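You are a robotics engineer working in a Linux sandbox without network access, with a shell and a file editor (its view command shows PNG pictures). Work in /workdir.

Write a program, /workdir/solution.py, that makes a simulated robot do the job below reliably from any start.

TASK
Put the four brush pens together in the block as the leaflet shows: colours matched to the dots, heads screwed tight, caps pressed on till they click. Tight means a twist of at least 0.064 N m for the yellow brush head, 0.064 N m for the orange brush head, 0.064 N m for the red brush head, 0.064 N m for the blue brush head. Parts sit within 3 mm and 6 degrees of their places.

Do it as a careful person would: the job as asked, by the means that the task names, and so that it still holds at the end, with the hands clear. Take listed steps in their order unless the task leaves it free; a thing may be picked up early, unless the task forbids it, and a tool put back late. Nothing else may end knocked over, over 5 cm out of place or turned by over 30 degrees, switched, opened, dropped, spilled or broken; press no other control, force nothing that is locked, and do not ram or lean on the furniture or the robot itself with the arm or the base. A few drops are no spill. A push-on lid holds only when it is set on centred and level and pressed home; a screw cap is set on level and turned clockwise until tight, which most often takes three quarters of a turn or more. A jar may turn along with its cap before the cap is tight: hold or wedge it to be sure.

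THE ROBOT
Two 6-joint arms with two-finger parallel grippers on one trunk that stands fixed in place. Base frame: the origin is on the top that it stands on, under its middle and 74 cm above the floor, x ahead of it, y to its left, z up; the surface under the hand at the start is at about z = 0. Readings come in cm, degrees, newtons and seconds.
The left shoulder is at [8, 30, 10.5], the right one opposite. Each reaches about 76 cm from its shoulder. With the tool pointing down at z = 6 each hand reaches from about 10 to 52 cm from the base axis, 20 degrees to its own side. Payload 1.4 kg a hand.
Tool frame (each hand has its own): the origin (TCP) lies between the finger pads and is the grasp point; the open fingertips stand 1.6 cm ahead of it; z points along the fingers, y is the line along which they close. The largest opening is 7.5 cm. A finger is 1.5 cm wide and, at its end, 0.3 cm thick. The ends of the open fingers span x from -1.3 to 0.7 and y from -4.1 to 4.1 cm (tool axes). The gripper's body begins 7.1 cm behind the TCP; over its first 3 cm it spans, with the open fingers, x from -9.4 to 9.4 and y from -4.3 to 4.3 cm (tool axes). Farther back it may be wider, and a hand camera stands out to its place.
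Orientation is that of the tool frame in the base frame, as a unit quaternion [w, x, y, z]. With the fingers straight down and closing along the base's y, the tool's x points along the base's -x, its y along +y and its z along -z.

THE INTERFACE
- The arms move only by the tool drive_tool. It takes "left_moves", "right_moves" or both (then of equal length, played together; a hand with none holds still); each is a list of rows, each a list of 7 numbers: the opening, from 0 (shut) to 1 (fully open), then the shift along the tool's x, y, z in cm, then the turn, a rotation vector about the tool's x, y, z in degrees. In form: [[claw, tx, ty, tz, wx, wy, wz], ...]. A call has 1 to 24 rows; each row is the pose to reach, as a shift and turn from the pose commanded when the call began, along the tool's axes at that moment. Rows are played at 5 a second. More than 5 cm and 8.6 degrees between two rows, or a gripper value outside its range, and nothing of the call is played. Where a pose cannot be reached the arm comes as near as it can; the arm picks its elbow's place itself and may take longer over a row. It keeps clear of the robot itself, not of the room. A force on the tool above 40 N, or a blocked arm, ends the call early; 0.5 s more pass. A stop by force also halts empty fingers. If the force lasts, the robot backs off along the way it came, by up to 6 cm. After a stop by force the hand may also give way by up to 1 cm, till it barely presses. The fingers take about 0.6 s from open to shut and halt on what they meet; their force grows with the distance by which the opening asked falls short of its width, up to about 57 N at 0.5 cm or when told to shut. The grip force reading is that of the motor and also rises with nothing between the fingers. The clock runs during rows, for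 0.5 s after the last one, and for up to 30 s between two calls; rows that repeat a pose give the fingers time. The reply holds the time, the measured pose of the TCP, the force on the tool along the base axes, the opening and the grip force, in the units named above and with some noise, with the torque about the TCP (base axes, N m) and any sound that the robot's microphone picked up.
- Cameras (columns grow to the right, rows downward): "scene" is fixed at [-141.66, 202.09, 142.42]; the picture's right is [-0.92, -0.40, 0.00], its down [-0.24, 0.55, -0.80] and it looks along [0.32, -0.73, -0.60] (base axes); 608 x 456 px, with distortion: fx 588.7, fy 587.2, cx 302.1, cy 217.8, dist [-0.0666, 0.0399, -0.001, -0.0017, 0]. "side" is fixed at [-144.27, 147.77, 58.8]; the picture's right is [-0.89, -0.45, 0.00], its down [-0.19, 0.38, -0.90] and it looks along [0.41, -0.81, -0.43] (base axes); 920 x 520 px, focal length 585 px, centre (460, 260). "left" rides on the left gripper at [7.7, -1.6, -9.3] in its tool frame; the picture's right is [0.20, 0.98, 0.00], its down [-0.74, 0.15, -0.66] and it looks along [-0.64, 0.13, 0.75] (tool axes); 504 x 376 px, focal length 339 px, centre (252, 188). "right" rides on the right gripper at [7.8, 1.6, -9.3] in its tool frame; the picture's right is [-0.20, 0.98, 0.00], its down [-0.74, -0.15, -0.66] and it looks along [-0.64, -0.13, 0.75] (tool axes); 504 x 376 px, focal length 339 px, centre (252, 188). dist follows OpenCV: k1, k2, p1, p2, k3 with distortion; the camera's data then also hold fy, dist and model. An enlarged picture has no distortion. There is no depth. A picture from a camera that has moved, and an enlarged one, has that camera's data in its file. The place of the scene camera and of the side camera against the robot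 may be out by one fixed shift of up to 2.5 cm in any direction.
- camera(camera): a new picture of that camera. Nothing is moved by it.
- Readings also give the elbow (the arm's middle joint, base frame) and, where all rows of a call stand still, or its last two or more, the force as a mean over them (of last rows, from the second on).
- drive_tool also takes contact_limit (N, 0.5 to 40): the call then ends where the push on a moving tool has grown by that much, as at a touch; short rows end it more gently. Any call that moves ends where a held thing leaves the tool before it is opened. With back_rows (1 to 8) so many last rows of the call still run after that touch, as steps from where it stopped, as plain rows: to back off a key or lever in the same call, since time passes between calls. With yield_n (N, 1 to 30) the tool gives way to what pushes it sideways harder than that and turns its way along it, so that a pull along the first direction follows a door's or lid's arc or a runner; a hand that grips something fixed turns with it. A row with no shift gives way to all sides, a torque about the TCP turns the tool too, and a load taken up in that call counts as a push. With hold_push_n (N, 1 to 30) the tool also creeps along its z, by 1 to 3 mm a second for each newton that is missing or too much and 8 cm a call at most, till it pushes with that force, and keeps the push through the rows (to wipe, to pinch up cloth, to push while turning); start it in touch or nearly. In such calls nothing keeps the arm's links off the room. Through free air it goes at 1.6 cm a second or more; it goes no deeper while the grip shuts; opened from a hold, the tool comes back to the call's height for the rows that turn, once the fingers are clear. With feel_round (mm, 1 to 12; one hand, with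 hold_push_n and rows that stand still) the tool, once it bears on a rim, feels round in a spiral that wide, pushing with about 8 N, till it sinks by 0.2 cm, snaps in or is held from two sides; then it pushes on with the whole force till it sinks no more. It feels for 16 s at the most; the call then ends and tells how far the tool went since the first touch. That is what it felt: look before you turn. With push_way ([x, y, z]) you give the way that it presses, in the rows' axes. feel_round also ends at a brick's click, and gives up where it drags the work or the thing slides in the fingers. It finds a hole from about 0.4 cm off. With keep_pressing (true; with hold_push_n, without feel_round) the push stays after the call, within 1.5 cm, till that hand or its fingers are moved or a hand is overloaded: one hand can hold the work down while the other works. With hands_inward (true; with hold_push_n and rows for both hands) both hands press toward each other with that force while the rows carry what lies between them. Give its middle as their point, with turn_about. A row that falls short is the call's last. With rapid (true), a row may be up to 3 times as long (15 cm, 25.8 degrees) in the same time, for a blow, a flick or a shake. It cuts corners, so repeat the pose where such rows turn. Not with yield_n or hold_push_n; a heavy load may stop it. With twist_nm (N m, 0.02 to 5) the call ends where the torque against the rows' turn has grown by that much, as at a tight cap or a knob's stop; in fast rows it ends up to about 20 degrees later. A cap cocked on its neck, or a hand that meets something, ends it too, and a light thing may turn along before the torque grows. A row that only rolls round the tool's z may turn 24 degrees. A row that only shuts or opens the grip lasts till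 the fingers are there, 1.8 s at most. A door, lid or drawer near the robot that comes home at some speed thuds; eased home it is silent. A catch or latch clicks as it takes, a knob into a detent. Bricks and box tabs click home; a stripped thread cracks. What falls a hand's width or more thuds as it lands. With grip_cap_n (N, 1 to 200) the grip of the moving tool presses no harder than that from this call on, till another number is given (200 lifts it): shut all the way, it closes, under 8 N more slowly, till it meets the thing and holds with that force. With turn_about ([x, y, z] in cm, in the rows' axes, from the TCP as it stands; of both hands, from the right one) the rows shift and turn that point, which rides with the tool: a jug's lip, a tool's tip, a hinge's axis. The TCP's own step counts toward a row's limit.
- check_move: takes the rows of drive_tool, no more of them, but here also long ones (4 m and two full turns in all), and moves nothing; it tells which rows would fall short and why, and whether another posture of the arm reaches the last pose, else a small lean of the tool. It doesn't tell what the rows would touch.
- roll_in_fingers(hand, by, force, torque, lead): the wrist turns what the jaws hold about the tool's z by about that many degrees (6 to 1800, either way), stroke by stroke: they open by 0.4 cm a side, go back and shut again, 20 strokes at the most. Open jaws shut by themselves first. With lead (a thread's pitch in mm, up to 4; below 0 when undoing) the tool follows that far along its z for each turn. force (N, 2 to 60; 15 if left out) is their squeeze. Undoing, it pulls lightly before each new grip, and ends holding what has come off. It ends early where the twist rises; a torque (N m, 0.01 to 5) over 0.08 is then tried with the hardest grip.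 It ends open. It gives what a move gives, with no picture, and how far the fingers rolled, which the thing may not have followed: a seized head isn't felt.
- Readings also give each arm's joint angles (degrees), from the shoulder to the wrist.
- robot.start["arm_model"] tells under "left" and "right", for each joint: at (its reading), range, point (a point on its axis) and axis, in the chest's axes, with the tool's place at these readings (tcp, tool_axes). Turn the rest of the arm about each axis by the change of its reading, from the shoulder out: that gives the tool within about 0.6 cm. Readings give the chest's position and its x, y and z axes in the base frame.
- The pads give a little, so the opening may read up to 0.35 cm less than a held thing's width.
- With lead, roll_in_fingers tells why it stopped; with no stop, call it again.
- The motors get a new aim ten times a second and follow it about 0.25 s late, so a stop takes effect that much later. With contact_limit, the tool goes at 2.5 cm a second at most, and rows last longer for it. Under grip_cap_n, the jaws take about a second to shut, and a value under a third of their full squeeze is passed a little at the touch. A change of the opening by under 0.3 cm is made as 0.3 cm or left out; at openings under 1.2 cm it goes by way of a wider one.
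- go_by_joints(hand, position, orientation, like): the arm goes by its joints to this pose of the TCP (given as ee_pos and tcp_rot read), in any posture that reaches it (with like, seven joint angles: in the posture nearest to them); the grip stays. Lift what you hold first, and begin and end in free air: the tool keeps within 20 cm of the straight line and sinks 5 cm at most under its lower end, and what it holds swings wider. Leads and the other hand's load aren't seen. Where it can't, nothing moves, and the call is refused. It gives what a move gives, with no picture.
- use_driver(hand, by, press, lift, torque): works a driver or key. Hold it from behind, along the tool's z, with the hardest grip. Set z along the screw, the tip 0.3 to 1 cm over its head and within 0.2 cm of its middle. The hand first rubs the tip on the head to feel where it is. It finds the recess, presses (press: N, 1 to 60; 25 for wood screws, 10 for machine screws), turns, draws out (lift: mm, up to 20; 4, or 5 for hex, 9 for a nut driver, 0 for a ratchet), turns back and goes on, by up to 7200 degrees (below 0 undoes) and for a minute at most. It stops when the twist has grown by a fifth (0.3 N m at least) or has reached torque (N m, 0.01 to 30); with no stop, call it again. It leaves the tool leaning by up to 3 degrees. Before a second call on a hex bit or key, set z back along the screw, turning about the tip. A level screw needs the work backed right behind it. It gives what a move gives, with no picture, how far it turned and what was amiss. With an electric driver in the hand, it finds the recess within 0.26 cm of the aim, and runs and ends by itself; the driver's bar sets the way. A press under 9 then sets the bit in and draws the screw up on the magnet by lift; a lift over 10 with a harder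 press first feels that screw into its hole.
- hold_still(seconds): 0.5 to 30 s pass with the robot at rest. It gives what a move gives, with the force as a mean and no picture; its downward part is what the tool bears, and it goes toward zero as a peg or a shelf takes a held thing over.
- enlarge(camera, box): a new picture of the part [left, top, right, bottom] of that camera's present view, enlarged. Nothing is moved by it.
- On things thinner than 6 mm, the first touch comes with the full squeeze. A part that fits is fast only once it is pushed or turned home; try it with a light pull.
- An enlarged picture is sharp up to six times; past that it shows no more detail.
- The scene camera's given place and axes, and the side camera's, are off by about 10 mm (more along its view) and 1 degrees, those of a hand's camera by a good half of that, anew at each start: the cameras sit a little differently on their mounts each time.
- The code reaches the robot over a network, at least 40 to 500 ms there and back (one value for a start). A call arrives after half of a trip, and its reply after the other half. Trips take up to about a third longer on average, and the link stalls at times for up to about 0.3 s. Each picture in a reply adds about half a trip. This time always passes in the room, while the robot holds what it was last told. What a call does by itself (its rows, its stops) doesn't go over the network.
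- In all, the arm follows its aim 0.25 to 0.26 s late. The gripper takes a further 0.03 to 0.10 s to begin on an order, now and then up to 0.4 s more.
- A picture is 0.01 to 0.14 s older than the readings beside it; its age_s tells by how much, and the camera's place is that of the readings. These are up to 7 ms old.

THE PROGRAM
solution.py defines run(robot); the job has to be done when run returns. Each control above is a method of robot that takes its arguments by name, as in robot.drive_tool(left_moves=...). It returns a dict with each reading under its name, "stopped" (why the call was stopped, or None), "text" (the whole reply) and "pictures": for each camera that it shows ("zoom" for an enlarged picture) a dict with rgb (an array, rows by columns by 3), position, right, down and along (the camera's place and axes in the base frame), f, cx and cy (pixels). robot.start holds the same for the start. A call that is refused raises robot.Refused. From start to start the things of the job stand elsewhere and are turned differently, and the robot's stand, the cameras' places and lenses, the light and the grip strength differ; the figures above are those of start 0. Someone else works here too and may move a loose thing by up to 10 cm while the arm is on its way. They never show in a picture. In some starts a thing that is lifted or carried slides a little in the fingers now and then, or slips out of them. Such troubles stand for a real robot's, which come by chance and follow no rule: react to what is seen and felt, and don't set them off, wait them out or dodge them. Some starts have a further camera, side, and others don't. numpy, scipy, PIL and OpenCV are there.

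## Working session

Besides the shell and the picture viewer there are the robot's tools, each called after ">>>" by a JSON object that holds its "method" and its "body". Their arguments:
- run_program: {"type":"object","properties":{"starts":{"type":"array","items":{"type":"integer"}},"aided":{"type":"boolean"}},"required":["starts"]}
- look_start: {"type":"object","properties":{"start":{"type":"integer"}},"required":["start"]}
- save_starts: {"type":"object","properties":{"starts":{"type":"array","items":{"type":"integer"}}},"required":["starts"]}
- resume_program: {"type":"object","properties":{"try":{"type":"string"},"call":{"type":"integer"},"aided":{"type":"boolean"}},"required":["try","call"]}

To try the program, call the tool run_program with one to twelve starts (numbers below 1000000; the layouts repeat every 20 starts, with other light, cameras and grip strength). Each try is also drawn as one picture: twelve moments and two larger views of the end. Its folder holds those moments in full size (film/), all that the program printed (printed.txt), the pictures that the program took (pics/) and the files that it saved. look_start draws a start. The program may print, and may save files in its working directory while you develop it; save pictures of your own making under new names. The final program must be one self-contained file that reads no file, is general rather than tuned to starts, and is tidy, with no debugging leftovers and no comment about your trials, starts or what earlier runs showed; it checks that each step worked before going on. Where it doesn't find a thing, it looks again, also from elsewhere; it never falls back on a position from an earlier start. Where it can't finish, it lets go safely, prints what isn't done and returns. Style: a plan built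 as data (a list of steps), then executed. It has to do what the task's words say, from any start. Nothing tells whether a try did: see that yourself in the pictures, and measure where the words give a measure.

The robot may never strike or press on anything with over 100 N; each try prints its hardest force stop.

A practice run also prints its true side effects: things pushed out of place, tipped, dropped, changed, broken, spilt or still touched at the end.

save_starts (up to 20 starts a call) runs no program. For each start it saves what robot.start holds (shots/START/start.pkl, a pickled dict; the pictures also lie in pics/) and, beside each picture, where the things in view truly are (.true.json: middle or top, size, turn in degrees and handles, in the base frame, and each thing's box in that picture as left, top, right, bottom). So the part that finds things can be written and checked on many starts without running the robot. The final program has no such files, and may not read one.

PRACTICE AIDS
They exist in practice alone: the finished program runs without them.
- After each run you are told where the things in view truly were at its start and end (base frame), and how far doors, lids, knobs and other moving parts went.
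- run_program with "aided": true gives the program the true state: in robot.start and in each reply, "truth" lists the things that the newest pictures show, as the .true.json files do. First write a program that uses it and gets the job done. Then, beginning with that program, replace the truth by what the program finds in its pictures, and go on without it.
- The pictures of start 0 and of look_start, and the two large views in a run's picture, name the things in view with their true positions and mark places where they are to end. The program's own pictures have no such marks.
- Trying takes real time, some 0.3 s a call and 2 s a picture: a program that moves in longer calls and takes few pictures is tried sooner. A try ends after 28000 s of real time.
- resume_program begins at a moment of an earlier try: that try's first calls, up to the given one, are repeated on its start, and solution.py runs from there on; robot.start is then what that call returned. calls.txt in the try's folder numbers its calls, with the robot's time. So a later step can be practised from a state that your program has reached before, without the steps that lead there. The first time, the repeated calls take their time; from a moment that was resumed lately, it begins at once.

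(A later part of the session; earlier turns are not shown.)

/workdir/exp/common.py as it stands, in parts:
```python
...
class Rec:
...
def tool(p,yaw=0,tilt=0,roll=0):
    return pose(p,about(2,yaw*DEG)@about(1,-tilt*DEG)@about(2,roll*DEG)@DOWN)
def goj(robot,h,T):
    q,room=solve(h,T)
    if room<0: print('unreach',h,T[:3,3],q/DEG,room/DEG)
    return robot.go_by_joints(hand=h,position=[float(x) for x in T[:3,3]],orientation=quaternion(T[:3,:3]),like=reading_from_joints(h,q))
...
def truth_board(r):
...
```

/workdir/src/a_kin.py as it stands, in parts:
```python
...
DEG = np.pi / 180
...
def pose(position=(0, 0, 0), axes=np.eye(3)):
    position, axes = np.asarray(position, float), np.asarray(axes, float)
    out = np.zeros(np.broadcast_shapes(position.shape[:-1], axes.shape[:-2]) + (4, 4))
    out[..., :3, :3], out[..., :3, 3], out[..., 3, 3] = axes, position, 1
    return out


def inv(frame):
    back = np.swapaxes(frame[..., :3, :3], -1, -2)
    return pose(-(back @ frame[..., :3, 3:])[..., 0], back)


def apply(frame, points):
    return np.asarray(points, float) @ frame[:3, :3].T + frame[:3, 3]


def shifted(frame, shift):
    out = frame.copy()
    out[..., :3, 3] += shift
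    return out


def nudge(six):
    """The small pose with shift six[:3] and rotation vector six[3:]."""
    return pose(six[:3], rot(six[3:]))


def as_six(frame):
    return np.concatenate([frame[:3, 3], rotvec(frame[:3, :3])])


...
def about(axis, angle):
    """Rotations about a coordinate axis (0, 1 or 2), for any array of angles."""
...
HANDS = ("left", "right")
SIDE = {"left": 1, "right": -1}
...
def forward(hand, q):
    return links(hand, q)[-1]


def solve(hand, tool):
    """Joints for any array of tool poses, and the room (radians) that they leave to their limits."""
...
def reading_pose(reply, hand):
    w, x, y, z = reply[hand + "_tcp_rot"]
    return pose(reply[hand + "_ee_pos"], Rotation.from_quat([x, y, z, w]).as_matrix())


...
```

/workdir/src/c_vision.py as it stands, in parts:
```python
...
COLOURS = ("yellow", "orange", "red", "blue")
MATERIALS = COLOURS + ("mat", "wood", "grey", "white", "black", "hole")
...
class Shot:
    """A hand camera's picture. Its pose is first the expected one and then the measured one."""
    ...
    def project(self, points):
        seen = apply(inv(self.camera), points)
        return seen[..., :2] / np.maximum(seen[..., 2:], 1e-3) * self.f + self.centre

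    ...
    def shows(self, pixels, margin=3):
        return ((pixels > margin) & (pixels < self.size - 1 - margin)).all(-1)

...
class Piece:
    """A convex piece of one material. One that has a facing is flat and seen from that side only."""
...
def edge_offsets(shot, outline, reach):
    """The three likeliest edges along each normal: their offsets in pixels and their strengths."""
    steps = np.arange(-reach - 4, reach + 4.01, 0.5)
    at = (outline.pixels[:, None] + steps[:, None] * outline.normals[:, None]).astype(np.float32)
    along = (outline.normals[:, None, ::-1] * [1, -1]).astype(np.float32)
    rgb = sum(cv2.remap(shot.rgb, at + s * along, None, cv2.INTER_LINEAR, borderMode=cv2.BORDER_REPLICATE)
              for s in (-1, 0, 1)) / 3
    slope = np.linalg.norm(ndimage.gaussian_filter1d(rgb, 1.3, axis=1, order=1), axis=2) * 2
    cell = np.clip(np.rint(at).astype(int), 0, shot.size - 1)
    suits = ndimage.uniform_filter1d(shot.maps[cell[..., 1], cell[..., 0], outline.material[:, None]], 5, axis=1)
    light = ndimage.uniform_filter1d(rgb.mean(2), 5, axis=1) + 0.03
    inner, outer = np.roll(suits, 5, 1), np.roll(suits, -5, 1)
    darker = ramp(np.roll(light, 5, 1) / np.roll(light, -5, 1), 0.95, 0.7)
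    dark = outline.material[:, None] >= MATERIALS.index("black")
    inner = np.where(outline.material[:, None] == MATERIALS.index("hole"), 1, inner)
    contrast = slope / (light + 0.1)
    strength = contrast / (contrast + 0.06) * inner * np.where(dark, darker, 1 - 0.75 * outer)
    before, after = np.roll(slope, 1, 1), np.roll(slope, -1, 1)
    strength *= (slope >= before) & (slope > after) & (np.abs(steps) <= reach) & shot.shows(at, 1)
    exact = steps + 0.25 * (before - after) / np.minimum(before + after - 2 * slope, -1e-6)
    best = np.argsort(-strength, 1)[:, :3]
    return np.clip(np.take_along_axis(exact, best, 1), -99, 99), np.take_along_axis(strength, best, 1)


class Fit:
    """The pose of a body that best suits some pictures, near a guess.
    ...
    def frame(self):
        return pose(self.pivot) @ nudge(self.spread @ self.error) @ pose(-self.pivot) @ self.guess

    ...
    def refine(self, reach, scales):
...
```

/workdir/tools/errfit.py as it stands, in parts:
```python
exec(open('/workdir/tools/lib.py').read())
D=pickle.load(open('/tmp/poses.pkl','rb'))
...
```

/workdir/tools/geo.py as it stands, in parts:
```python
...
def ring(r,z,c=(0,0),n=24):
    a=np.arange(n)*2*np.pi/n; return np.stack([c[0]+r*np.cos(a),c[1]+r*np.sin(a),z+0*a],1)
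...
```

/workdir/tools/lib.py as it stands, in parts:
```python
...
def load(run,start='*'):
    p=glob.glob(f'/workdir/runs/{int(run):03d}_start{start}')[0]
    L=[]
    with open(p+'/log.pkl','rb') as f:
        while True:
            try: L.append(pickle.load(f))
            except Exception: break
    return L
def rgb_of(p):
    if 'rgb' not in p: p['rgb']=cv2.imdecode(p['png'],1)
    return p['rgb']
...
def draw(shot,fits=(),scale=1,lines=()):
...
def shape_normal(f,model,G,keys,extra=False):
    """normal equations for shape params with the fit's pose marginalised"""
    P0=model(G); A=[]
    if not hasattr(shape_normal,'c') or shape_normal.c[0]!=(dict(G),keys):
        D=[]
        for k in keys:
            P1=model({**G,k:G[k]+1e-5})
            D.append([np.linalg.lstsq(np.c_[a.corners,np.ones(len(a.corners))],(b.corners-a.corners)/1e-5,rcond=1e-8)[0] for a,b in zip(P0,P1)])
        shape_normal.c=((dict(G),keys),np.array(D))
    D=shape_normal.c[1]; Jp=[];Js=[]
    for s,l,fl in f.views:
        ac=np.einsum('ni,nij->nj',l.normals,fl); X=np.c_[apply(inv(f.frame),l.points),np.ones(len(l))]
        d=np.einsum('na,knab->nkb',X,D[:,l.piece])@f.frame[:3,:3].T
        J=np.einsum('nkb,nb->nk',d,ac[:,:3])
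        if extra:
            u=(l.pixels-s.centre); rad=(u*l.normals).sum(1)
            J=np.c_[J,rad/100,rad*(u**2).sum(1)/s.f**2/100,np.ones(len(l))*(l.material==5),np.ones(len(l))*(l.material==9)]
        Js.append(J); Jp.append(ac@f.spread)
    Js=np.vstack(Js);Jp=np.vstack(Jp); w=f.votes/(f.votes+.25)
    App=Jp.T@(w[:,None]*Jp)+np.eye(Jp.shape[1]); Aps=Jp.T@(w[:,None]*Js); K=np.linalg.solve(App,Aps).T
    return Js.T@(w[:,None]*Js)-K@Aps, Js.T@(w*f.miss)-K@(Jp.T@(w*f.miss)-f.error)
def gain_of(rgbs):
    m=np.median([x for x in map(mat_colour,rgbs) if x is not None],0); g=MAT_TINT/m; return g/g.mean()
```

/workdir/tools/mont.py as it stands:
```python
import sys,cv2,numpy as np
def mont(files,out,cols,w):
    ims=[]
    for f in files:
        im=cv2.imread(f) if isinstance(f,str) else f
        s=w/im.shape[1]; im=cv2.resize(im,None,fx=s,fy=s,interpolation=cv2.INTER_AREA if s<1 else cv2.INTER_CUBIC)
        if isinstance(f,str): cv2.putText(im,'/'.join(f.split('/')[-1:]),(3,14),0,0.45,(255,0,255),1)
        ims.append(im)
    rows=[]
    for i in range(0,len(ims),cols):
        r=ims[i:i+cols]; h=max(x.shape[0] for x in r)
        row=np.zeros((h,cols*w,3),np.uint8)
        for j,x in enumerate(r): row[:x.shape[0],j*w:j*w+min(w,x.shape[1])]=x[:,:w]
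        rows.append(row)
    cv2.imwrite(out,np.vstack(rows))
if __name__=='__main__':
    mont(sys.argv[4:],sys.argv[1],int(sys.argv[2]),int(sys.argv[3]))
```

View /workdir/view/a.png

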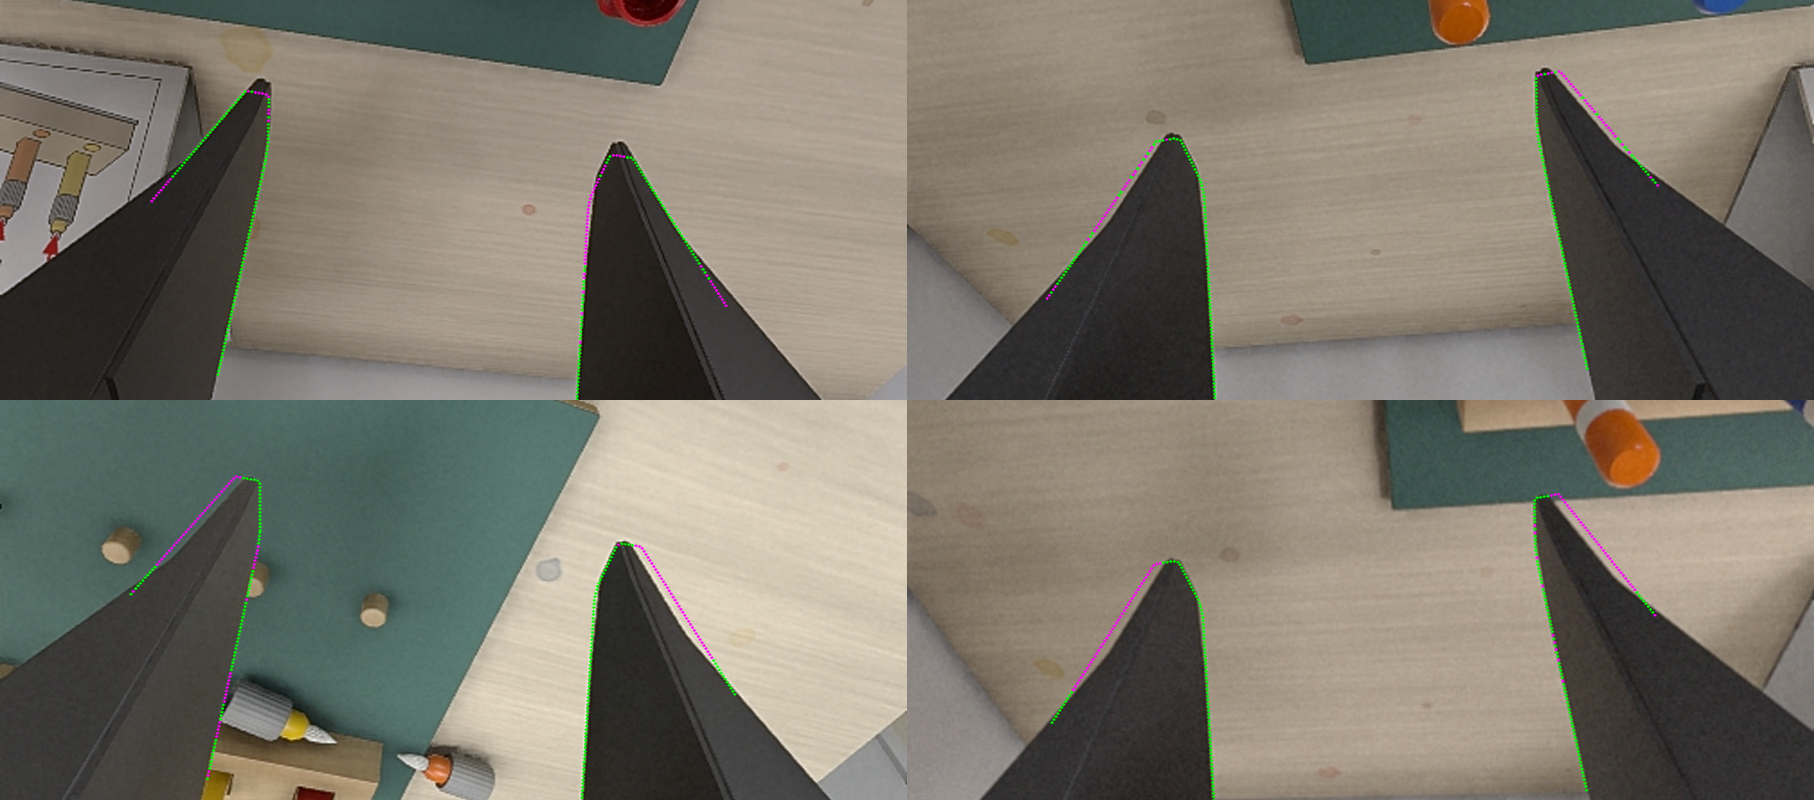

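```bash
cd /workdir && cat > tools/fingerfit.py <<'E'
__name__='x'
exec(open('/workdir/tools/geo.py').read())
G=dict(xf=.45,zt=1.62,zt2=1.6,xb=-.9,xk=-4.7,t0=.25,t1=.75,t2=1.5,yi=0.05,c=.12,xf1=.5,xf2=.55,yk=0.1,z1=-.9,xb2=.2)
def model(G,w=7.5):
    g=type('G',(),G); P=[]
    for s in (1,-1):
        def pc(pts,wt=1): P.append(Piece([(x,s*(w/2+t),z) for x,z,a,b in pts for t in (a,b)],'black',weight=wt))
        pc([(g.xf,g.zt-g.c,g.yi,g.t0+.02),(g.xf-g.c,g.zt,g.yi,g.t0),(g.xb+.15,g.zt2,g.yi,g.t0),(g.xb-g.xb2,g.zt2-.2,g.yi,g.t0),(g.xk,-3,g.yk,.4),(g.xf1,g.z1,g.yk,g.t1)])
        pc([(g.xf1,g.z1,g.yk,g.t1),(g.xf2,-3,g.yk,g.t2),(-3,-3,.2,.4)])
        pc([(g.xk-.1,-3,0,.5),(g.xf2+.05,-2.95,0,g.t2+.05),(-1.9,-5.5,0,2.2),(-5.8,-4,0,1),(.7,-5.5,0,2.3),(.7,-7,0,2.3),(-7.5,-7,0,2.2)],0)
    return P
CT=iter([[0.18,-0.16,-0.15,-0.49,0.05,-0.16],[0.19,-0.43,0.24,-0.01,-0.05,-0.26],[0.12,-0.23,0.75,-0.57,0.21,0.18],[0.39,0.34,-0.38,-0.26,0.07,-0.14],[-0.64,0.2,-0.37,0.18,0.41,0.47],[-0.02,-0.42,0.3,0.01,0.09,-0.08]])
U=np.r_[1,1,1,DEG,DEG,DEG]; F=[]; M=model(G)
XN={'left':nudge(np.array([7.707,-1.563,-9.385,-.5994,-.4882,1.3035])),'right':nudge(np.array([7.653,1.661,-9.366,-.5147,-.632,1.6896]))}
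for st in (0,1,7):
    L=load(7,st)
    for h in HANDS:
        S=[r['pictures'][h] for n,k,r in L if n=='camera' and k['camera']==h][:10]
        g=gain_of([rgb_of(p) for p in S]); X=XN[h]@nudge(next(CT)*U)
        F.append(Fit([Shot(p,g,X) for p in S],M,np.eye(4),np.r_[[.01]*3,.02,.02,1.]*U,np.array([-4.4,0,0]),spacing=2.))
keys=list(G); G0=dict(G)
for it in range(14):
    Pm=np.diag([300.]*len(keys)); A=Pm.copy();b=Pm@[G0[k]-G[k] for k in keys]; M=model(G)
    for f in F:
        f.spread=np.diag(np.r_[[.001]*3,.003,.003,1.]*U)
        f.pieces=M; f.refine(8,(4,3,3) if it<4 else (2,1.5) if it<8 else (1,1))
        a,c=shape_normal(f,lambda g:M if g==G else model(g),G,keys); A=A+a;b=b+c
    for k,x in zip(keys,np.linalg.solve(A,b)): G[k]+=x
print({k:round(float(G[k]),3) for k in keys},np.array([f.match for f in F])); print(np.array([f.spread@f.error/U for f in F]))
M=model(G)
for f in F:
    g=Fit(f.shots[:4],M,f.frame@pose([.3,.3,-.3]),np.r_[[.45]*3,[.1*DEG]*3],np.zeros(3),spacing=2.); print(round(g.match,2),as_six(inv(f.frame)@g.frame)/U)
mont([draw(F[i].shots[0],[F[i]],1.8)[150:500] for i in (0,1,2,5)],'/workdir/view/a.png',2,907)
E
python3 tools/fingerfit.py
```

```text
{'xf': 0.502, 'zt': 1.709, 'zt2': 1.174, 'xb': -1.3, 'xk': -4.168, 't0': 0.524, 't1': 0.469, 't2': 1.491, 'yi': -0.019, 'c': 0.058, 'xf1': 0.638, 'xf2': 0.679, 'yk': 0.211, 'z1': -0.664, 'xb2': 0.428} [0.62 0.59 0.64 0.68 0.69 0.64]
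[[-0.   -0.   -0.   -0.    0.   -0.3 ]
 [ 0.    0.   -0.    0.   -0.    0.03]
 [-0.    0.   -0.    0.    0.    0.23]
 [-0.    0.   -0.    0.   -0.    0.07]
 [-0.   -0.01 -0.   -0.    0.    0.63]
 [-0.    0.   -0.   -0.    0.   -0.64]]
0.4 [ 0.02 -0.01 -0.05 -0.02  0.14  0.01]
0.45 [ 0.04 -0.02 -0.04  0.15  0.14 -0.05]
0.48 [ 0.06  0.01 -0.09  0.    0.31  0.02]
0.46 [ 0.03  0.   -0.01  0.02  0.13  0.  ]
0.52 [ 0.05 -0.02 -0.13 -0.01  0.21 -0.03]
0.53 [ 0.07  0.   -0.18 -0.08  0.22  0.11]
```

View /workdir/view/a.png

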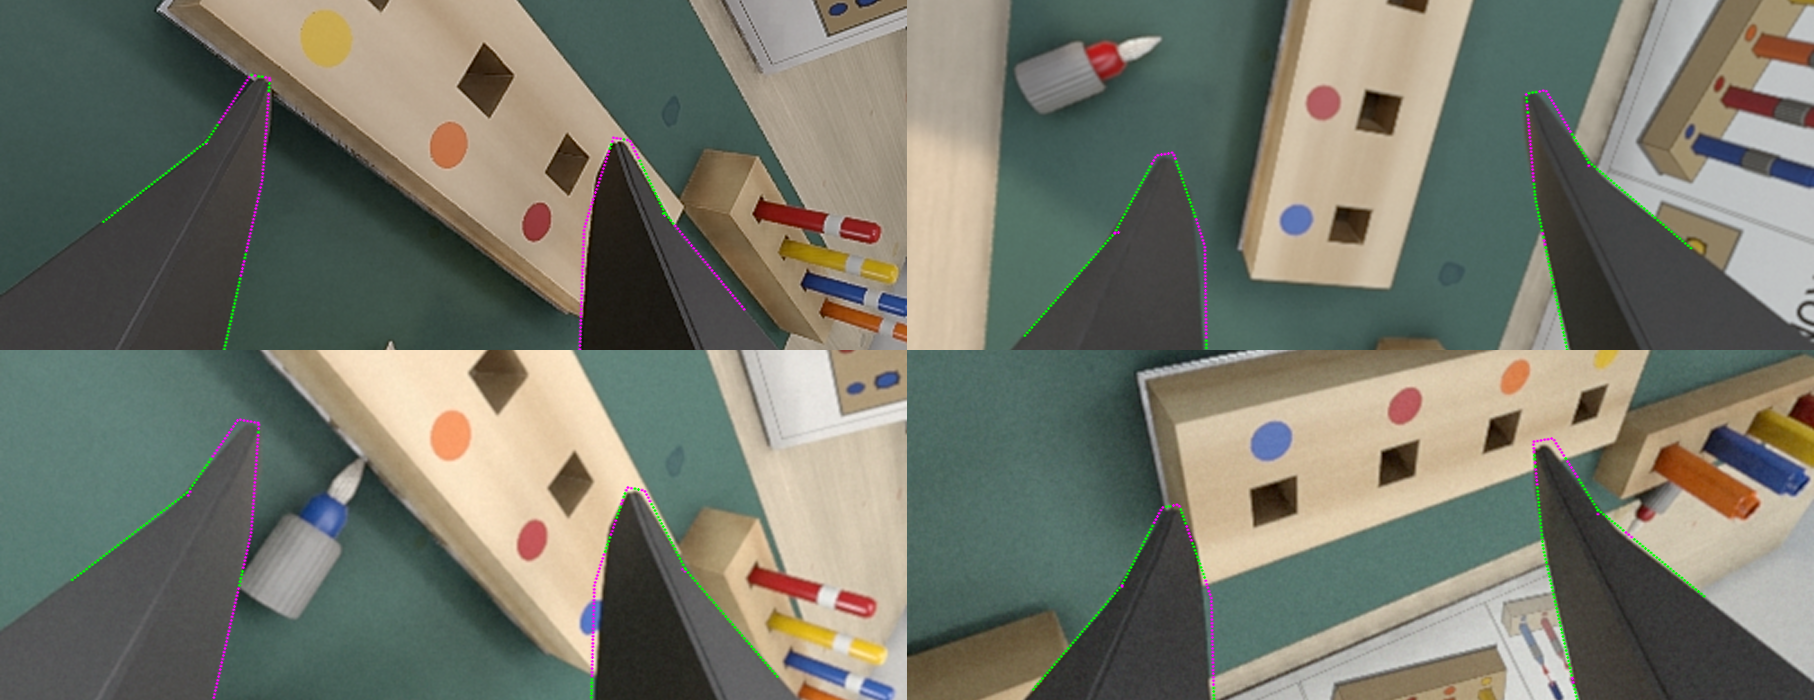

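```bash
cd /workdir && python3 - <<'E'
s=open('tools/lib.py').read()
s=s.replace("D.append([np.linalg.lstsq(np.c_[a.corners,np.ones(len(a.corners))],(b.corners-a.corners)/1e-5,rcond=1e-8)[0] for a,b in zip(P0,P1)])","D.append([(b.corners-a.corners)/1e-5 for a,b in zip(P0,P1)])")
s=s.replace("((dict(G),keys),np.array(D))","((dict(G),keys),[np.array(x) for x in zip(*D)])")
s=s.replace("        d=np.einsum('na,knab->nkb',X,D[:,l.piece])@f.frame[:3,:3].T\n","""        d=np.zeros((len(l),len(keys),3))
        for i in set(l.piece):
            m=np.flatnonzero(l.piece==i); C=P0[i].corners; pc=np.linalg.norm(X[m,None,:3]-C,axis=2); cc=np.linalg.norm(C[:,None]-C,axis=2)
            a,b=np.divmod((pc[:,:,None]+pc[:,None]-cc).reshape(len(m),-1).argmin(1),len(C)); t=(pc[np.arange(len(m)),a]/(cc[a,b]+1e-9))[:,None]
            d[m]=(D[i][:,a]*(1-t)+D[i][:,b]*t).transpose(1,0,2)@f.frame[:3,:3].T
""")
open('tools/lib.py','w').write(s)
E
python3 tools/fingerfit.py
```

```text
{'xf': 0.667, 'zt': 1.431, 'zt2': 1.382, 'xb': -0.562, 'xk': -4.491, 't0': 0.23, 't1': 0.722, 't2': 1.471, 'yi': -0.035, 'c': 0.003, 'xf1': 0.655, 'xf2': 0.666, 'yk': 0.166, 'z1': -1.155, 'xb2': 0.187} [0.72 0.77 0.85 0.82 0.88 0.85]
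[[-0.   -0.    0.   -0.    0.   -0.22]
 [ 0.01 -0.    0.    0.   -0.   -0.26]
 [ 0.    0.01 -0.    0.   -0.    0.36]
 [ 0.    0.    0.    0.   -0.    0.1 ]
 [-0.   -0.01 -0.   -0.    0.    0.19]
 [-0.   -0.01 -0.   -0.    0.   -0.46]]
0.58 [-0.01  0.    0.02 -0.06  0.02  0.05]
0.78 [ 0.02 -0.   -0.01  0.03 -0.01 -0.07]
0.85 [ 0.   -0.   -0.01  0.05 -0.06 -0.11]
0.77 [-0.   -0.    0.05  0.06  0.03 -0.08]
0.87 [-0.01 -0.01  0.   -0.02  0.01  0.  ]
0.9 [ 0.    0.01 -0.05 -0.08 -0.01  0.17]
```

View /workdir/view/a.png

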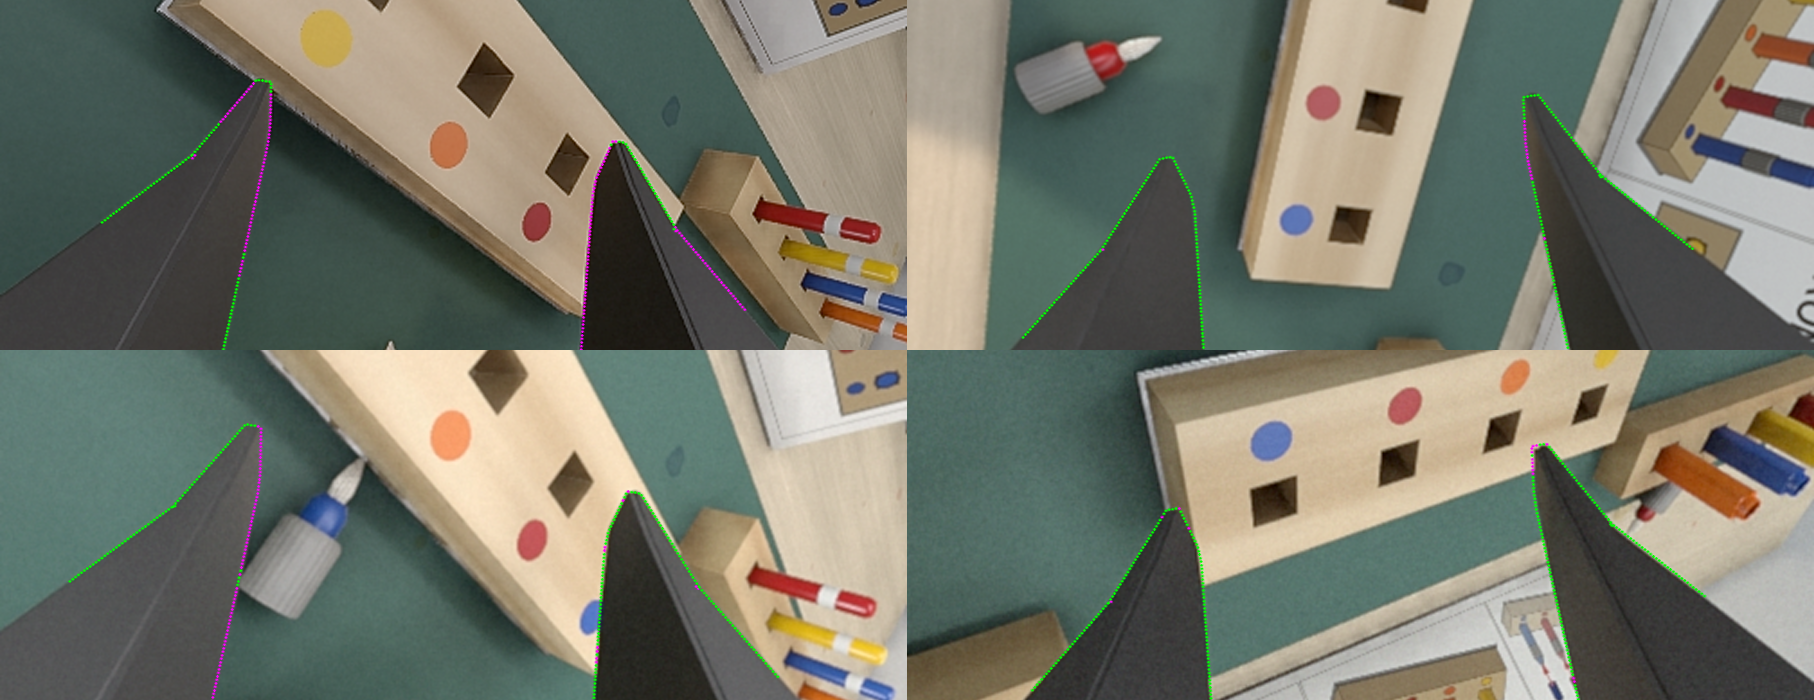

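```bash
cd /workdir && python3 - <<'E'
s=open('src/c_vision.py').read()
s=s.replace('''    dark = outline.material[:, None] >= MATERIALS.index("black")
    inner = np.where(outline.material[:, None] == MATERIALS.index("hole"), 1, inner)
    contrast = slope / (light + 0.1)
    strength = contrast / (contrast + 0.06) * inner * np.where(dark, darker, 1 - 0.75 * outer)
''','''    black, hole = (outline.material[:, None] == MATERIALS.index(name) for name in ("black", "hole"))
    contrast = slope / (light + 0.1)
    strength = np.where(hole, darker, inner * np.maximum(1 - 0.75 * outer, darker * black))
    strength *= contrast / (contrast + 0.06)
''')
open('src/c_vision.py','w').write(s)
E
cat > tools/partfit.py <<'E'
__name__='x'
exec(open('/workdir/tools/geo.py').read())
D=pickle.load(open('/tmp/poses.pkl','rb')); U=np.r_[1,1,1,DEG,DEG,DEG]
def lathe(*rz): return np.vstack([ring(r,z) for r,z in rz])
def sq(h,c,z): return np.array([(a*x,b*y,z) for a in(1,-1) for b in(1,-1) for x,y in((h,h-c),(h-c,h))])
def cap(G,c='red'):
    g=type('G',(),G); return [Piece(lathe((g.r,0),(g.r1,g.z1),(g.r2,g.L)),c)]
def head(G,c='red'):
    g=type('G',(),G); return [Piece(lathe((g.r,0),(g.r1,g.z1)),'grey'),Piece(lathe((g.c,g.z1),(g.c,g.z2),(g.c2,g.z3)),c),Piece(lathe((g.b,g.z3),(g.b2,g.z4),(.04,g.L)),'white')]
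def barrel(G,c='red'):
    g=type('G',(),G); return [Piece(np.vstack([sq(g.h,g.c,z) for z in(0,g.z1)]),c),Piece(lathe((g.r,g.z1),(g.r,g.L)),c)]
def cart(G,c='red'):
    g=type('G',(),G); return [Piece(lathe((g.r,0),(g.r,g.z1)),c),Piece(lathe((g.rb,g.z1),(g.rb,g.z2)),'white'),Piece(lathe((g.r,g.z2),(g.r,g.z3),(g.r2,g.L)),c)]
K={'brush cap':(cap,dict(r=.97,r1=.95,z1=3.3,r2=.7,L=3.7)),'brush head':(head,dict(r=1.05,r1=1.05,z1=2.8,c=.68,z2=3.6,c2=.45,z3=4.1,b=.36,b2=.36,z4=4.7,L=5.8)),'pen barrel':(barrel,dict(h=.89,c=.2,z1=8.,r=.78,L=8.6)),'ink cartridge':(cart,dict(r=.58,rb=.6,z1=6.6,z2=7.4,z3=8.9,r2=.35,L=9.2))}
G.update(rx=2.5,hx=.6,hole=.96,pz=1.42,dx=-2.1,ry=10.71,rz=3.5,ncx=2.01,ncy=10.7,pegr=.52,pegz=1.95,mx=14.95)
BM=[p for p in model(G) if p.weight]
SH={}
for st in (0,1,7):
    L=load(7,st); B=truth_board(L[0][2]); T={}
    for n,k,r in L: T.update({x['name']:x for x in r.get('truth',[])})
    S=[]
    for h in HANDS:
        P=[r['pictures'][h] for n,k,r in L if n=='camera' and k['camera']==h]; g=gain_of([rgb_of(p) for p in P])
        S+=[Shot(p,g,d[2]) for p,d in zip(P,[d for d in D if d[0][:2]==(st,h)])]
    SH[st]=(S,T,B)
ims=[]
for kind,(mod,G) in K.items():
    F=[]
    for st,(S,T,B) in SH.items():
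        for c in COLOURS:
            t=T.get(c+' '+kind)
            if not t: continue
            R=about(2,t['yaw']*DEG)@about(0,t['tilt']*DEG); X=np.array(t['centre']); fr=pose(X,R)@pose([0,0,-t['size'][2]/2])
            ss=[s for s in S if s.shows(s.project(X),25) and s.project(X)[1]<150 and np.linalg.norm(X-s.camera[:3,3])<33]
            if len(ss)<2: continue
            f=Fit(ss,mod(G,c),fr,np.r_[.08,.08,.01,.3,.3,1.5]*U,X,[(BM,B)],spacing=2.); f.c=c; F.append(f)
    keys=list(G); G0=dict(G)
    for it in range(6):
        Pm=np.eye(len(keys))*300; A=Pm.copy();b=Pm@[G0[k]-G[k] for k in keys]
        for f in F:
            f.pieces=mod(G,f.c); f.refine(5,(2,2) if it<3 else (1,1)); a,c=shape_normal(f,mod,G,keys); A=A+a;b=b+c
        for k,x in zip(keys,np.linalg.solve(A,b)): G[k]+=x
    print(kind,{k:round(float(G[k]),3) for k in keys},np.array([f.match for f in F]))
    for f in F[:5]:
        s=min(f.shots,key=lambda s:np.linalg.norm(f.pivot-s.camera[:3,3])); im=draw(s,[f],3); u=s.project(f.pivot+[0,0,2*(f.pivot[2]>4)])*3
        ims.append(cv2.getRectSubPix(im,(330,300),(float(u[0]),float(u[1]))))
mont(ims,'/workdir/view/a.png',5,330)
E
python3 tools/partfit.py
```

```text
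brush cap {'r': 0.997, 'r1': 1.004, 'z1': 3.313, 'r2': 0.831, 'L': 3.69} [0.95 0.99 0.99 1.   0.63]
brush head {'r': 1.112, 'r1': 1.095, 'z1': 2.76, 'c': 0.717, 'z2': 3.583, 'c2': 0.463, 'z3': 3.973, 'b': 0.343, 'b2': 0.39, 'z4': 4.695, 'L': 5.815} [0.95 0.83 0.94 0.94 0.95 0.93 0.91]
pen barrel {'h': 0.842, 'c': 0.144, 'z1': 8.005, 'r': 0.891, 'L': 8.283} [0.89 0.93 0.74 0.94 0.95 0.86 0.82 0.94 0.83 0.76]
ink cartridge {'r': 0.563, 'rb': 0.613, 'z1': 6.765, 'z2': 7.581, 'z3': 9.028, 'r2': 0.366, 'L': 9.223} [0.72 0.76 0.69 0.74 0.54 0.75 0.77 0.87 0.85]
```

View /workdir/view/a.png

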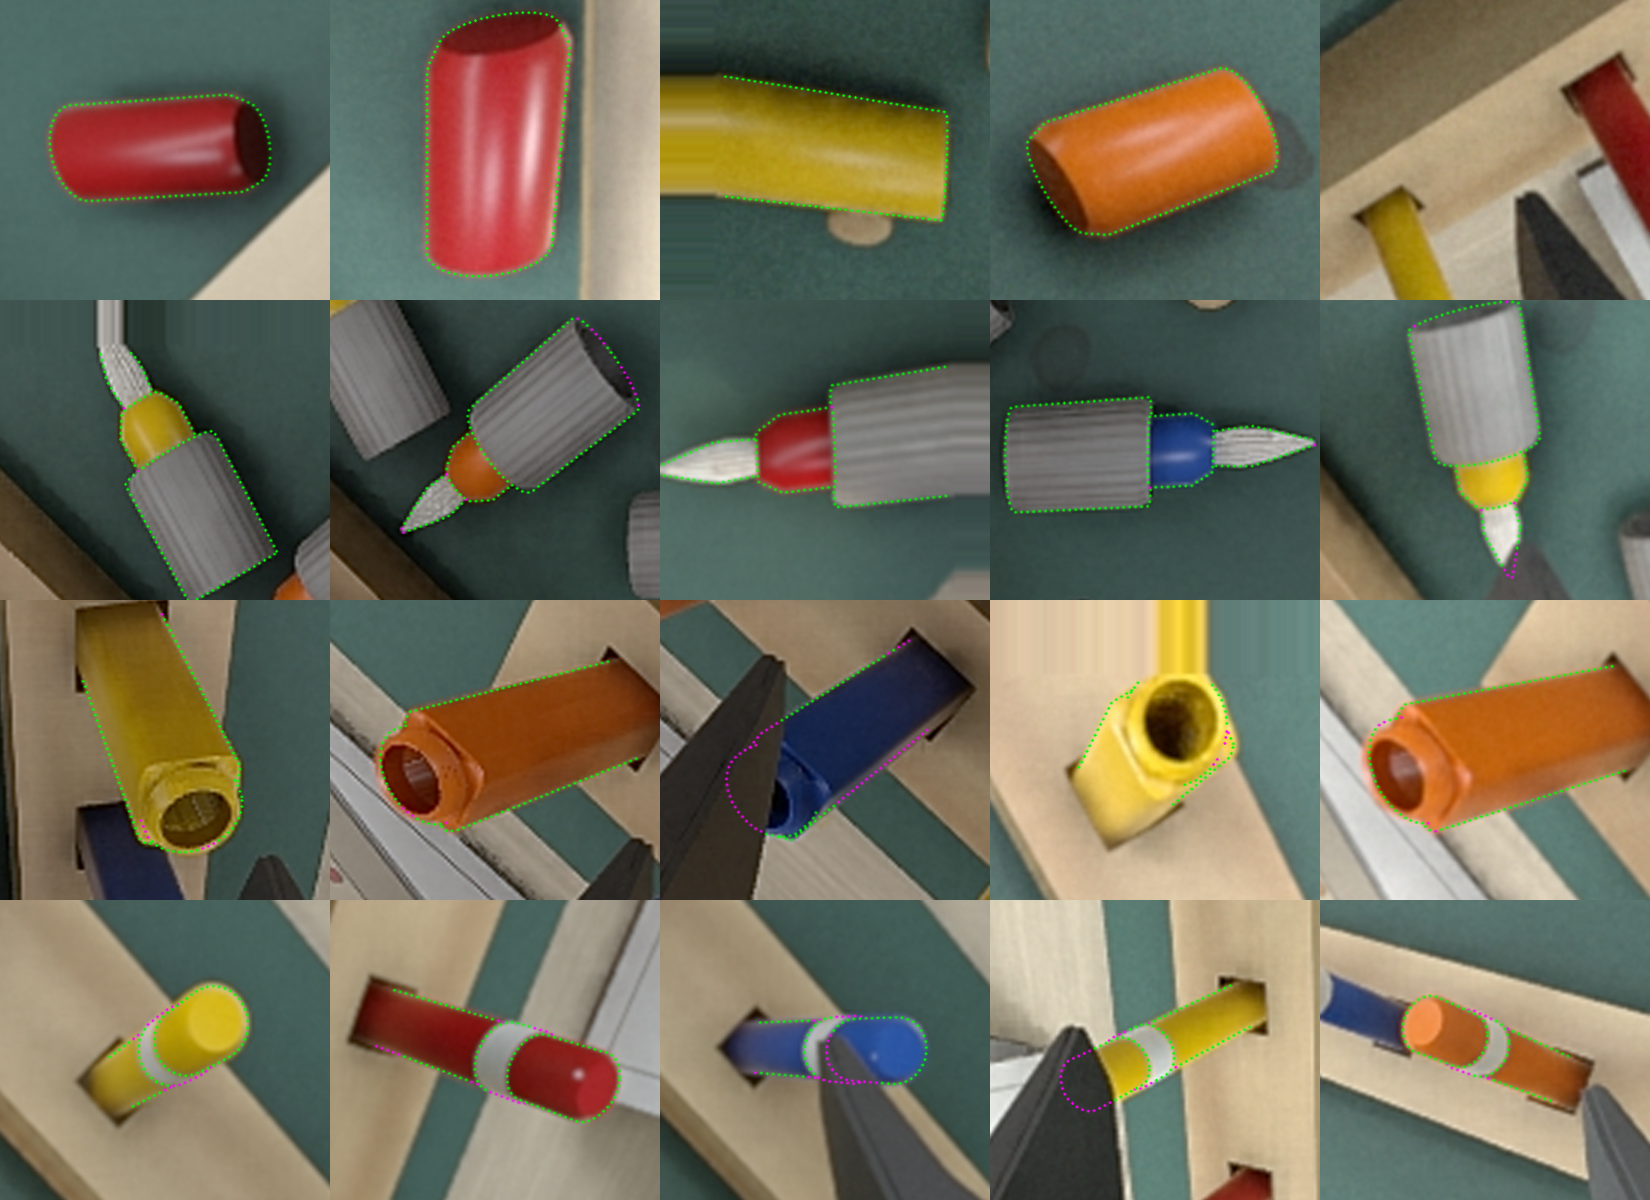

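```bash
cd /workdir
cat > exp/e4.py <<'E'
def run(robot):
    robot=Rec(robot); rng=np.random.default_rng(1)
    B=truth_board(robot.start)
    robot.drive_tool(left_moves=[[1,0,0,-3,0,0,0]],right_moves=[[1,0,0,-3,0,0,0]])
    cmd={}; out=[]
    def drive(tag,g=1,**Ts):
        r=robot.drive_tool(**{h+'_moves':[[g,*map(float,as_six(inv(cmd[h])@T)/[1,1,1,DEG,DEG,DEG])] for T in L] for h,L in Ts.items()})
        for h,L in Ts.items():
            cmd[h]=L[-1]; out.append((tag,h,solve(h,cmd[h])[0],solve(h,reading_pose(r,h))[0],r[h+'_wrist_force']+r[h+'_wrist_torque'],r['stopped']))
        return r
    for k,(p,yaw,tilt,roll) in enumerate((([26,30,20],0,25,0),([33,14,17],-10,65,0),([32,16,13],-30,5,70))):
        Q={}
        for h,s in SIDE.items():
            cmd[h]=tool(np.array(p)*[1,s,1]+[0,0,2*(k==2)],s*yaw,tilt,s*roll); goj(robot,h,cmd[h]); Q[h]=solve(h,cmd[h])[0]
        sg=np.array([1,-1,1,-1,1,1])
        for a in (0,1.5,1.6,1.7,1.8,2.0,2.0,0,-.1,-.2,-.3,-.5,-.5,2,-1):
            drive(('f',k,a),**{h:[forward(h,Q[h]+a*sg*DEG)]*2 for h in HANDS})
    for h,s in SIDE.items(): cmd[h]=tool([26,s*30,20],0,25); goj(robot,h,cmd[h])
    h='left'; T=tool(apply(B,[0,5.6,9.5]),-30,30); cmd[h]=T; goj(robot,h,T)
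    for i in range(14):
        r=drive(('p',i),0,left=[shifted(T,[0,0,-1.5-.5*i])]*4)
        if r['stopped'] or np.linalg.norm(r['left_wrist_force'])>15: break
    print(r['text'])
    drive(('p',-1),0,left=[shifted(cmd[h],[0,0,4]),T])
    pickle.dump(out,open('fr.pkl','wb'))
E
cat src/a_kin.py src/b_space.py exp/common.py exp/e4.py > solution.py
```

```text
(no output)
```

>>> {"method": "run_program", "body": {"starts": [0,13], "aided": true}}

```text
start 0: the program ran to its end; ended at 68 s after 61 calls; force stops 0; side effects: none; picture: runs/008_start0/film.png
truly, at the start (base frame, cm): yellow pen barrel middle [36.9, 28.2, 5.6], turned -85.0 degrees; yellow ink cartridge middle [41.7, -27.2, 5.9], turned -85.0 degrees; orange pen barrel middle [37.8, 17.8, 5.6], turned -85.0 degrees; orange ink cartridge middle [42.6, -37.6, 5.9], turned -85.0 degrees; red pen barrel middle [36.4, 33.4, 5.6], turned -85.0 degrees; red ink cartridge middle [41.2, -22.0, 5.9], turned -85.0 degrees; blue pen barrel middle [37.3, 23.0, 5.6], turned -85.0 degrees; blue ink cartridge middle [42.1, -32.4, 5.9], turned -85.0 degrees; yellow brush head middle [31.6, 19.6, 1.9], turned -14.0 degrees; yellow brush cap middle [28.3, -34.1, 1.9], turned 177.0 degrees; orange brush head middle [31.0, 24.0, 1.9], turned 86.0 degrees; orange brush cap middle [25.1, -28.7, 1.9], turned 86.0 degrees; red brush head middle [20.4, -7.2, 1.9], turned 129.0 degrees; blue brush head middle [27.6, 29.2, 1.9], turned -126.0 degrees; blue brush cap middle [21.3, -36.9, 1.9], turned 65.0 degrees; pen block middle [31.5, -2.8, 2.9], turned -85.0 degrees
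truly, at the end (base frame, cm): yellow pen barrel middle [36.9, 28.2, 5.6], turned -85.0 degrees; yellow ink cartridge middle [41.7, -27.2, 5.9], turned -85.0 degrees; orange pen barrel middle [37.8, 17.8, 5.6], turned -85.0 degrees; orange ink cartridge middle [42.6, -37.6, 5.9], turned -85.0 degrees; red pen barrel middle [36.4, 33.3, 5.6], turned -85.0 degrees; red ink cartridge middle [41.2, -22.0, 5.9], turned -85.0 degrees; blue pen barrel middle [37.3, 23.0, 5.6], turned -85.0 degrees; blue ink cartridge middle [42.1, -32.4, 5.9], turned -85.0 degrees; yellow brush head middle [31.6, 19.6, 1.9], turned -14.0 degrees; yellow brush cap middle [28.3, -34.1, 1.9], turned 177.0 degrees; orange brush head middle [31.0, 24.0, 1.9], turned 86.0 degrees; orange brush cap middle [25.1, -28.7, 1.9], turned 86.0 degrees; red brush head middle [20.4, -7.3, 1.9], turned 129.0 degrees; red brush cap middle [37.7, 7.7, 1.9], turned -34.0 degrees; blue brush head middle [27.6, 29.2, 1.9], turned -126.0 degrees; blue brush cap middle [21.3, -36.9, 1.9], turned 65.0 degrees
t: 66.8
left_ee_pos: [30.82, 2.94, 6.78]
left_tcp_rot: [0.248, 0.255, 0.932, -0.069]
left_wrist_force: [-5.6, 4.7, 22.1]
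left_mean force: [-5.67, 4.27, 22.22]
left_wrist_torque: [0.08, 0.14, 0.02]
left_grip_width: 0.0
left_gripper_force: 43.8
left_joint angles: [49.7, 5.8, 0.0, 113.7, 32.0, 99.2, 16.8]
left_elbow: [8.99, 26.4, 36.79]
right_ee_pos: [25.8, -29.99, 19.98]
right_tcp_rot: [0.214, 0.004, 0.977, 0.0]
right_wrist_force: [1.1, -0.1, 0.3]
right_mean force: [0.4, 0.1, 1.23]
right_wrist_torque: [-0.01, 0.01, -0.03]
right_grip_width: 7.5
right_gripper_force: 0.1
right_joint angles: [0.0, -26.1, 0.0, 107.9, 73.6, 90.1, 0.5]
right_elbow: [-3.58, -30.01, 34.19]
left joints allow a turn about the tool's z of: [140.0, -100.0]
chest position: [0.01, 0.01, 10.5]
chest axes: [[1.0, 0.0, 0.0002], [0.0, 1.0, 0.0], [-0.0002, 0.0, 1.0]]

start 13: the program ran to its end; ended at 68 s after 63 calls; force stops 0; side effects: none; picture: runs/008_start13/film.png
truly, at the start (base frame, cm): yellow pen barrel middle [37.4, 31.4, 5.6], turned -85.0 degrees; yellow ink cartridge middle [42.3, -23.9, 5.9], turned -85.0 degrees; orange pen barrel middle [38.3, 21.1, 5.6], turned -85.0 degrees; orange ink cartridge middle [43.2, -34.3, 5.9], turned -85.0 degrees; red pen barrel middle [36.9, 36.6, 5.6], turned -85.0 degrees; red ink cartridge middle [41.8, -18.8, 5.9], turned -85.0 degrees; blue pen barrel middle [37.8, 26.3, 5.6], turned -85.0 degrees; blue ink cartridge middle [42.8, -29.1, 5.9], turned -85.0 degrees; orange brush head middle [28.2, 26.0, 1.9], turned 154.0 degrees; red brush head middle [20.6, 0.0, 1.9], turned -57.0 degrees; blue brush head middle [15.9, 35.4, 1.9], turned 17.0 degrees; pen block middle [32.1, 0.4, 2.9], turned -85.0 degrees; pen board middle [32.1, 0.4, 2.2], turned -85.0 degrees; pen leaflet middle [60.1, -2.2, 13.3], turned -85.0 degrees; framing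 board middle [31.4, 30.5, -19.0], turned -85.0 degrees
truly, at the end (base frame, cm): yellow pen barrel middle [37.4, 31.4, 5.6], turned -85.0 degrees; yellow ink cartridge middle [42.3, -23.9, 5.9], turned -85.0 degrees; orange pen barrel middle [38.3, 21.1, 5.6], turned -85.0 degrees; orange ink cartridge middle [43.2, -34.3, 5.9], turned -85.0 degrees; red pen barrel middle [36.9, 36.6, 5.6], turned -85.0 degrees; red ink cartridge middle [41.8, -18.8, 5.9], turned -85.0 degrees; blue pen barrel middle [37.8, 26.3, 5.6], turned -85.0 degrees; blue ink cartridge middle [42.8, -29.1, 5.9], turned -85.0 degrees; orange brush head middle [28.2, 26.0, 1.9], turned 154.0 degrees; orange brush cap middle [31.1, -36.9, 1.9], turned -98.0 degrees; red brush head middle [20.6, 0.0, 1.9], turned -57.0 degrees; blue brush head middle [15.9, 35.4, 1.9], turned 17.0 degrees; pen block middle [32.1, 0.4, 2.9], turned -85.0 degrees; pen board middle [32.1, 0.4, 2.2], turned -85.0 degrees; pen leaflet middle [60.1, -2.2, 13.3], turned -85.0 degrees; framing board middle [31.4, 30.5, -19.0], turned -85.0 degrees
t: 66.6
left_ee_pos: [31.91, 5.76, 5.77]
left_tcp_rot: [0.262, 0.249, 0.93, -0.072]
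left_wrist_force: [-5.9, 4.0, 16.9]
left_mean force: [-5.45, 4.24, 18.28]
left_wrist_torque: [0.0, 0.02, 0.03]
left_grip_width: 0.0
left_gripper_force: 40.3
left_joint angles: [45.1, 2.3, 0.0, 120.6, 26.5, 97.7, 13.0]
left_elbow: [8.21, 27.79, 36.9]
right_ee_pos: [25.83, -30.06, 19.98]
right_tcp_rot: [0.211, 0.005, 0.977, -0.002]
right_wrist_force: [-0.2, 0.4, 1.6]
right_mean force: [0.67, 0.38, 1.02]
right_wrist_torque: [-0.01, 0.04, -0.04]
right_grip_width: 7.51
right_gripper_force: 0.1
right_joint angles: [0.0, -25.8, 0.0, 107.6, 73.8, 90.4, 0.5]
right_elbow: [-3.5, -30.0, 34.3]
left joints allow a turn about the tool's z of: [140.0, -110.0]
chest position: [-0.02, -0.01, 10.5]
chest axes: [[1.0, 0.0, 0.0002], [0.0, 1.0, 0.0], [-0.0002, 0.0, 1.0]]
```

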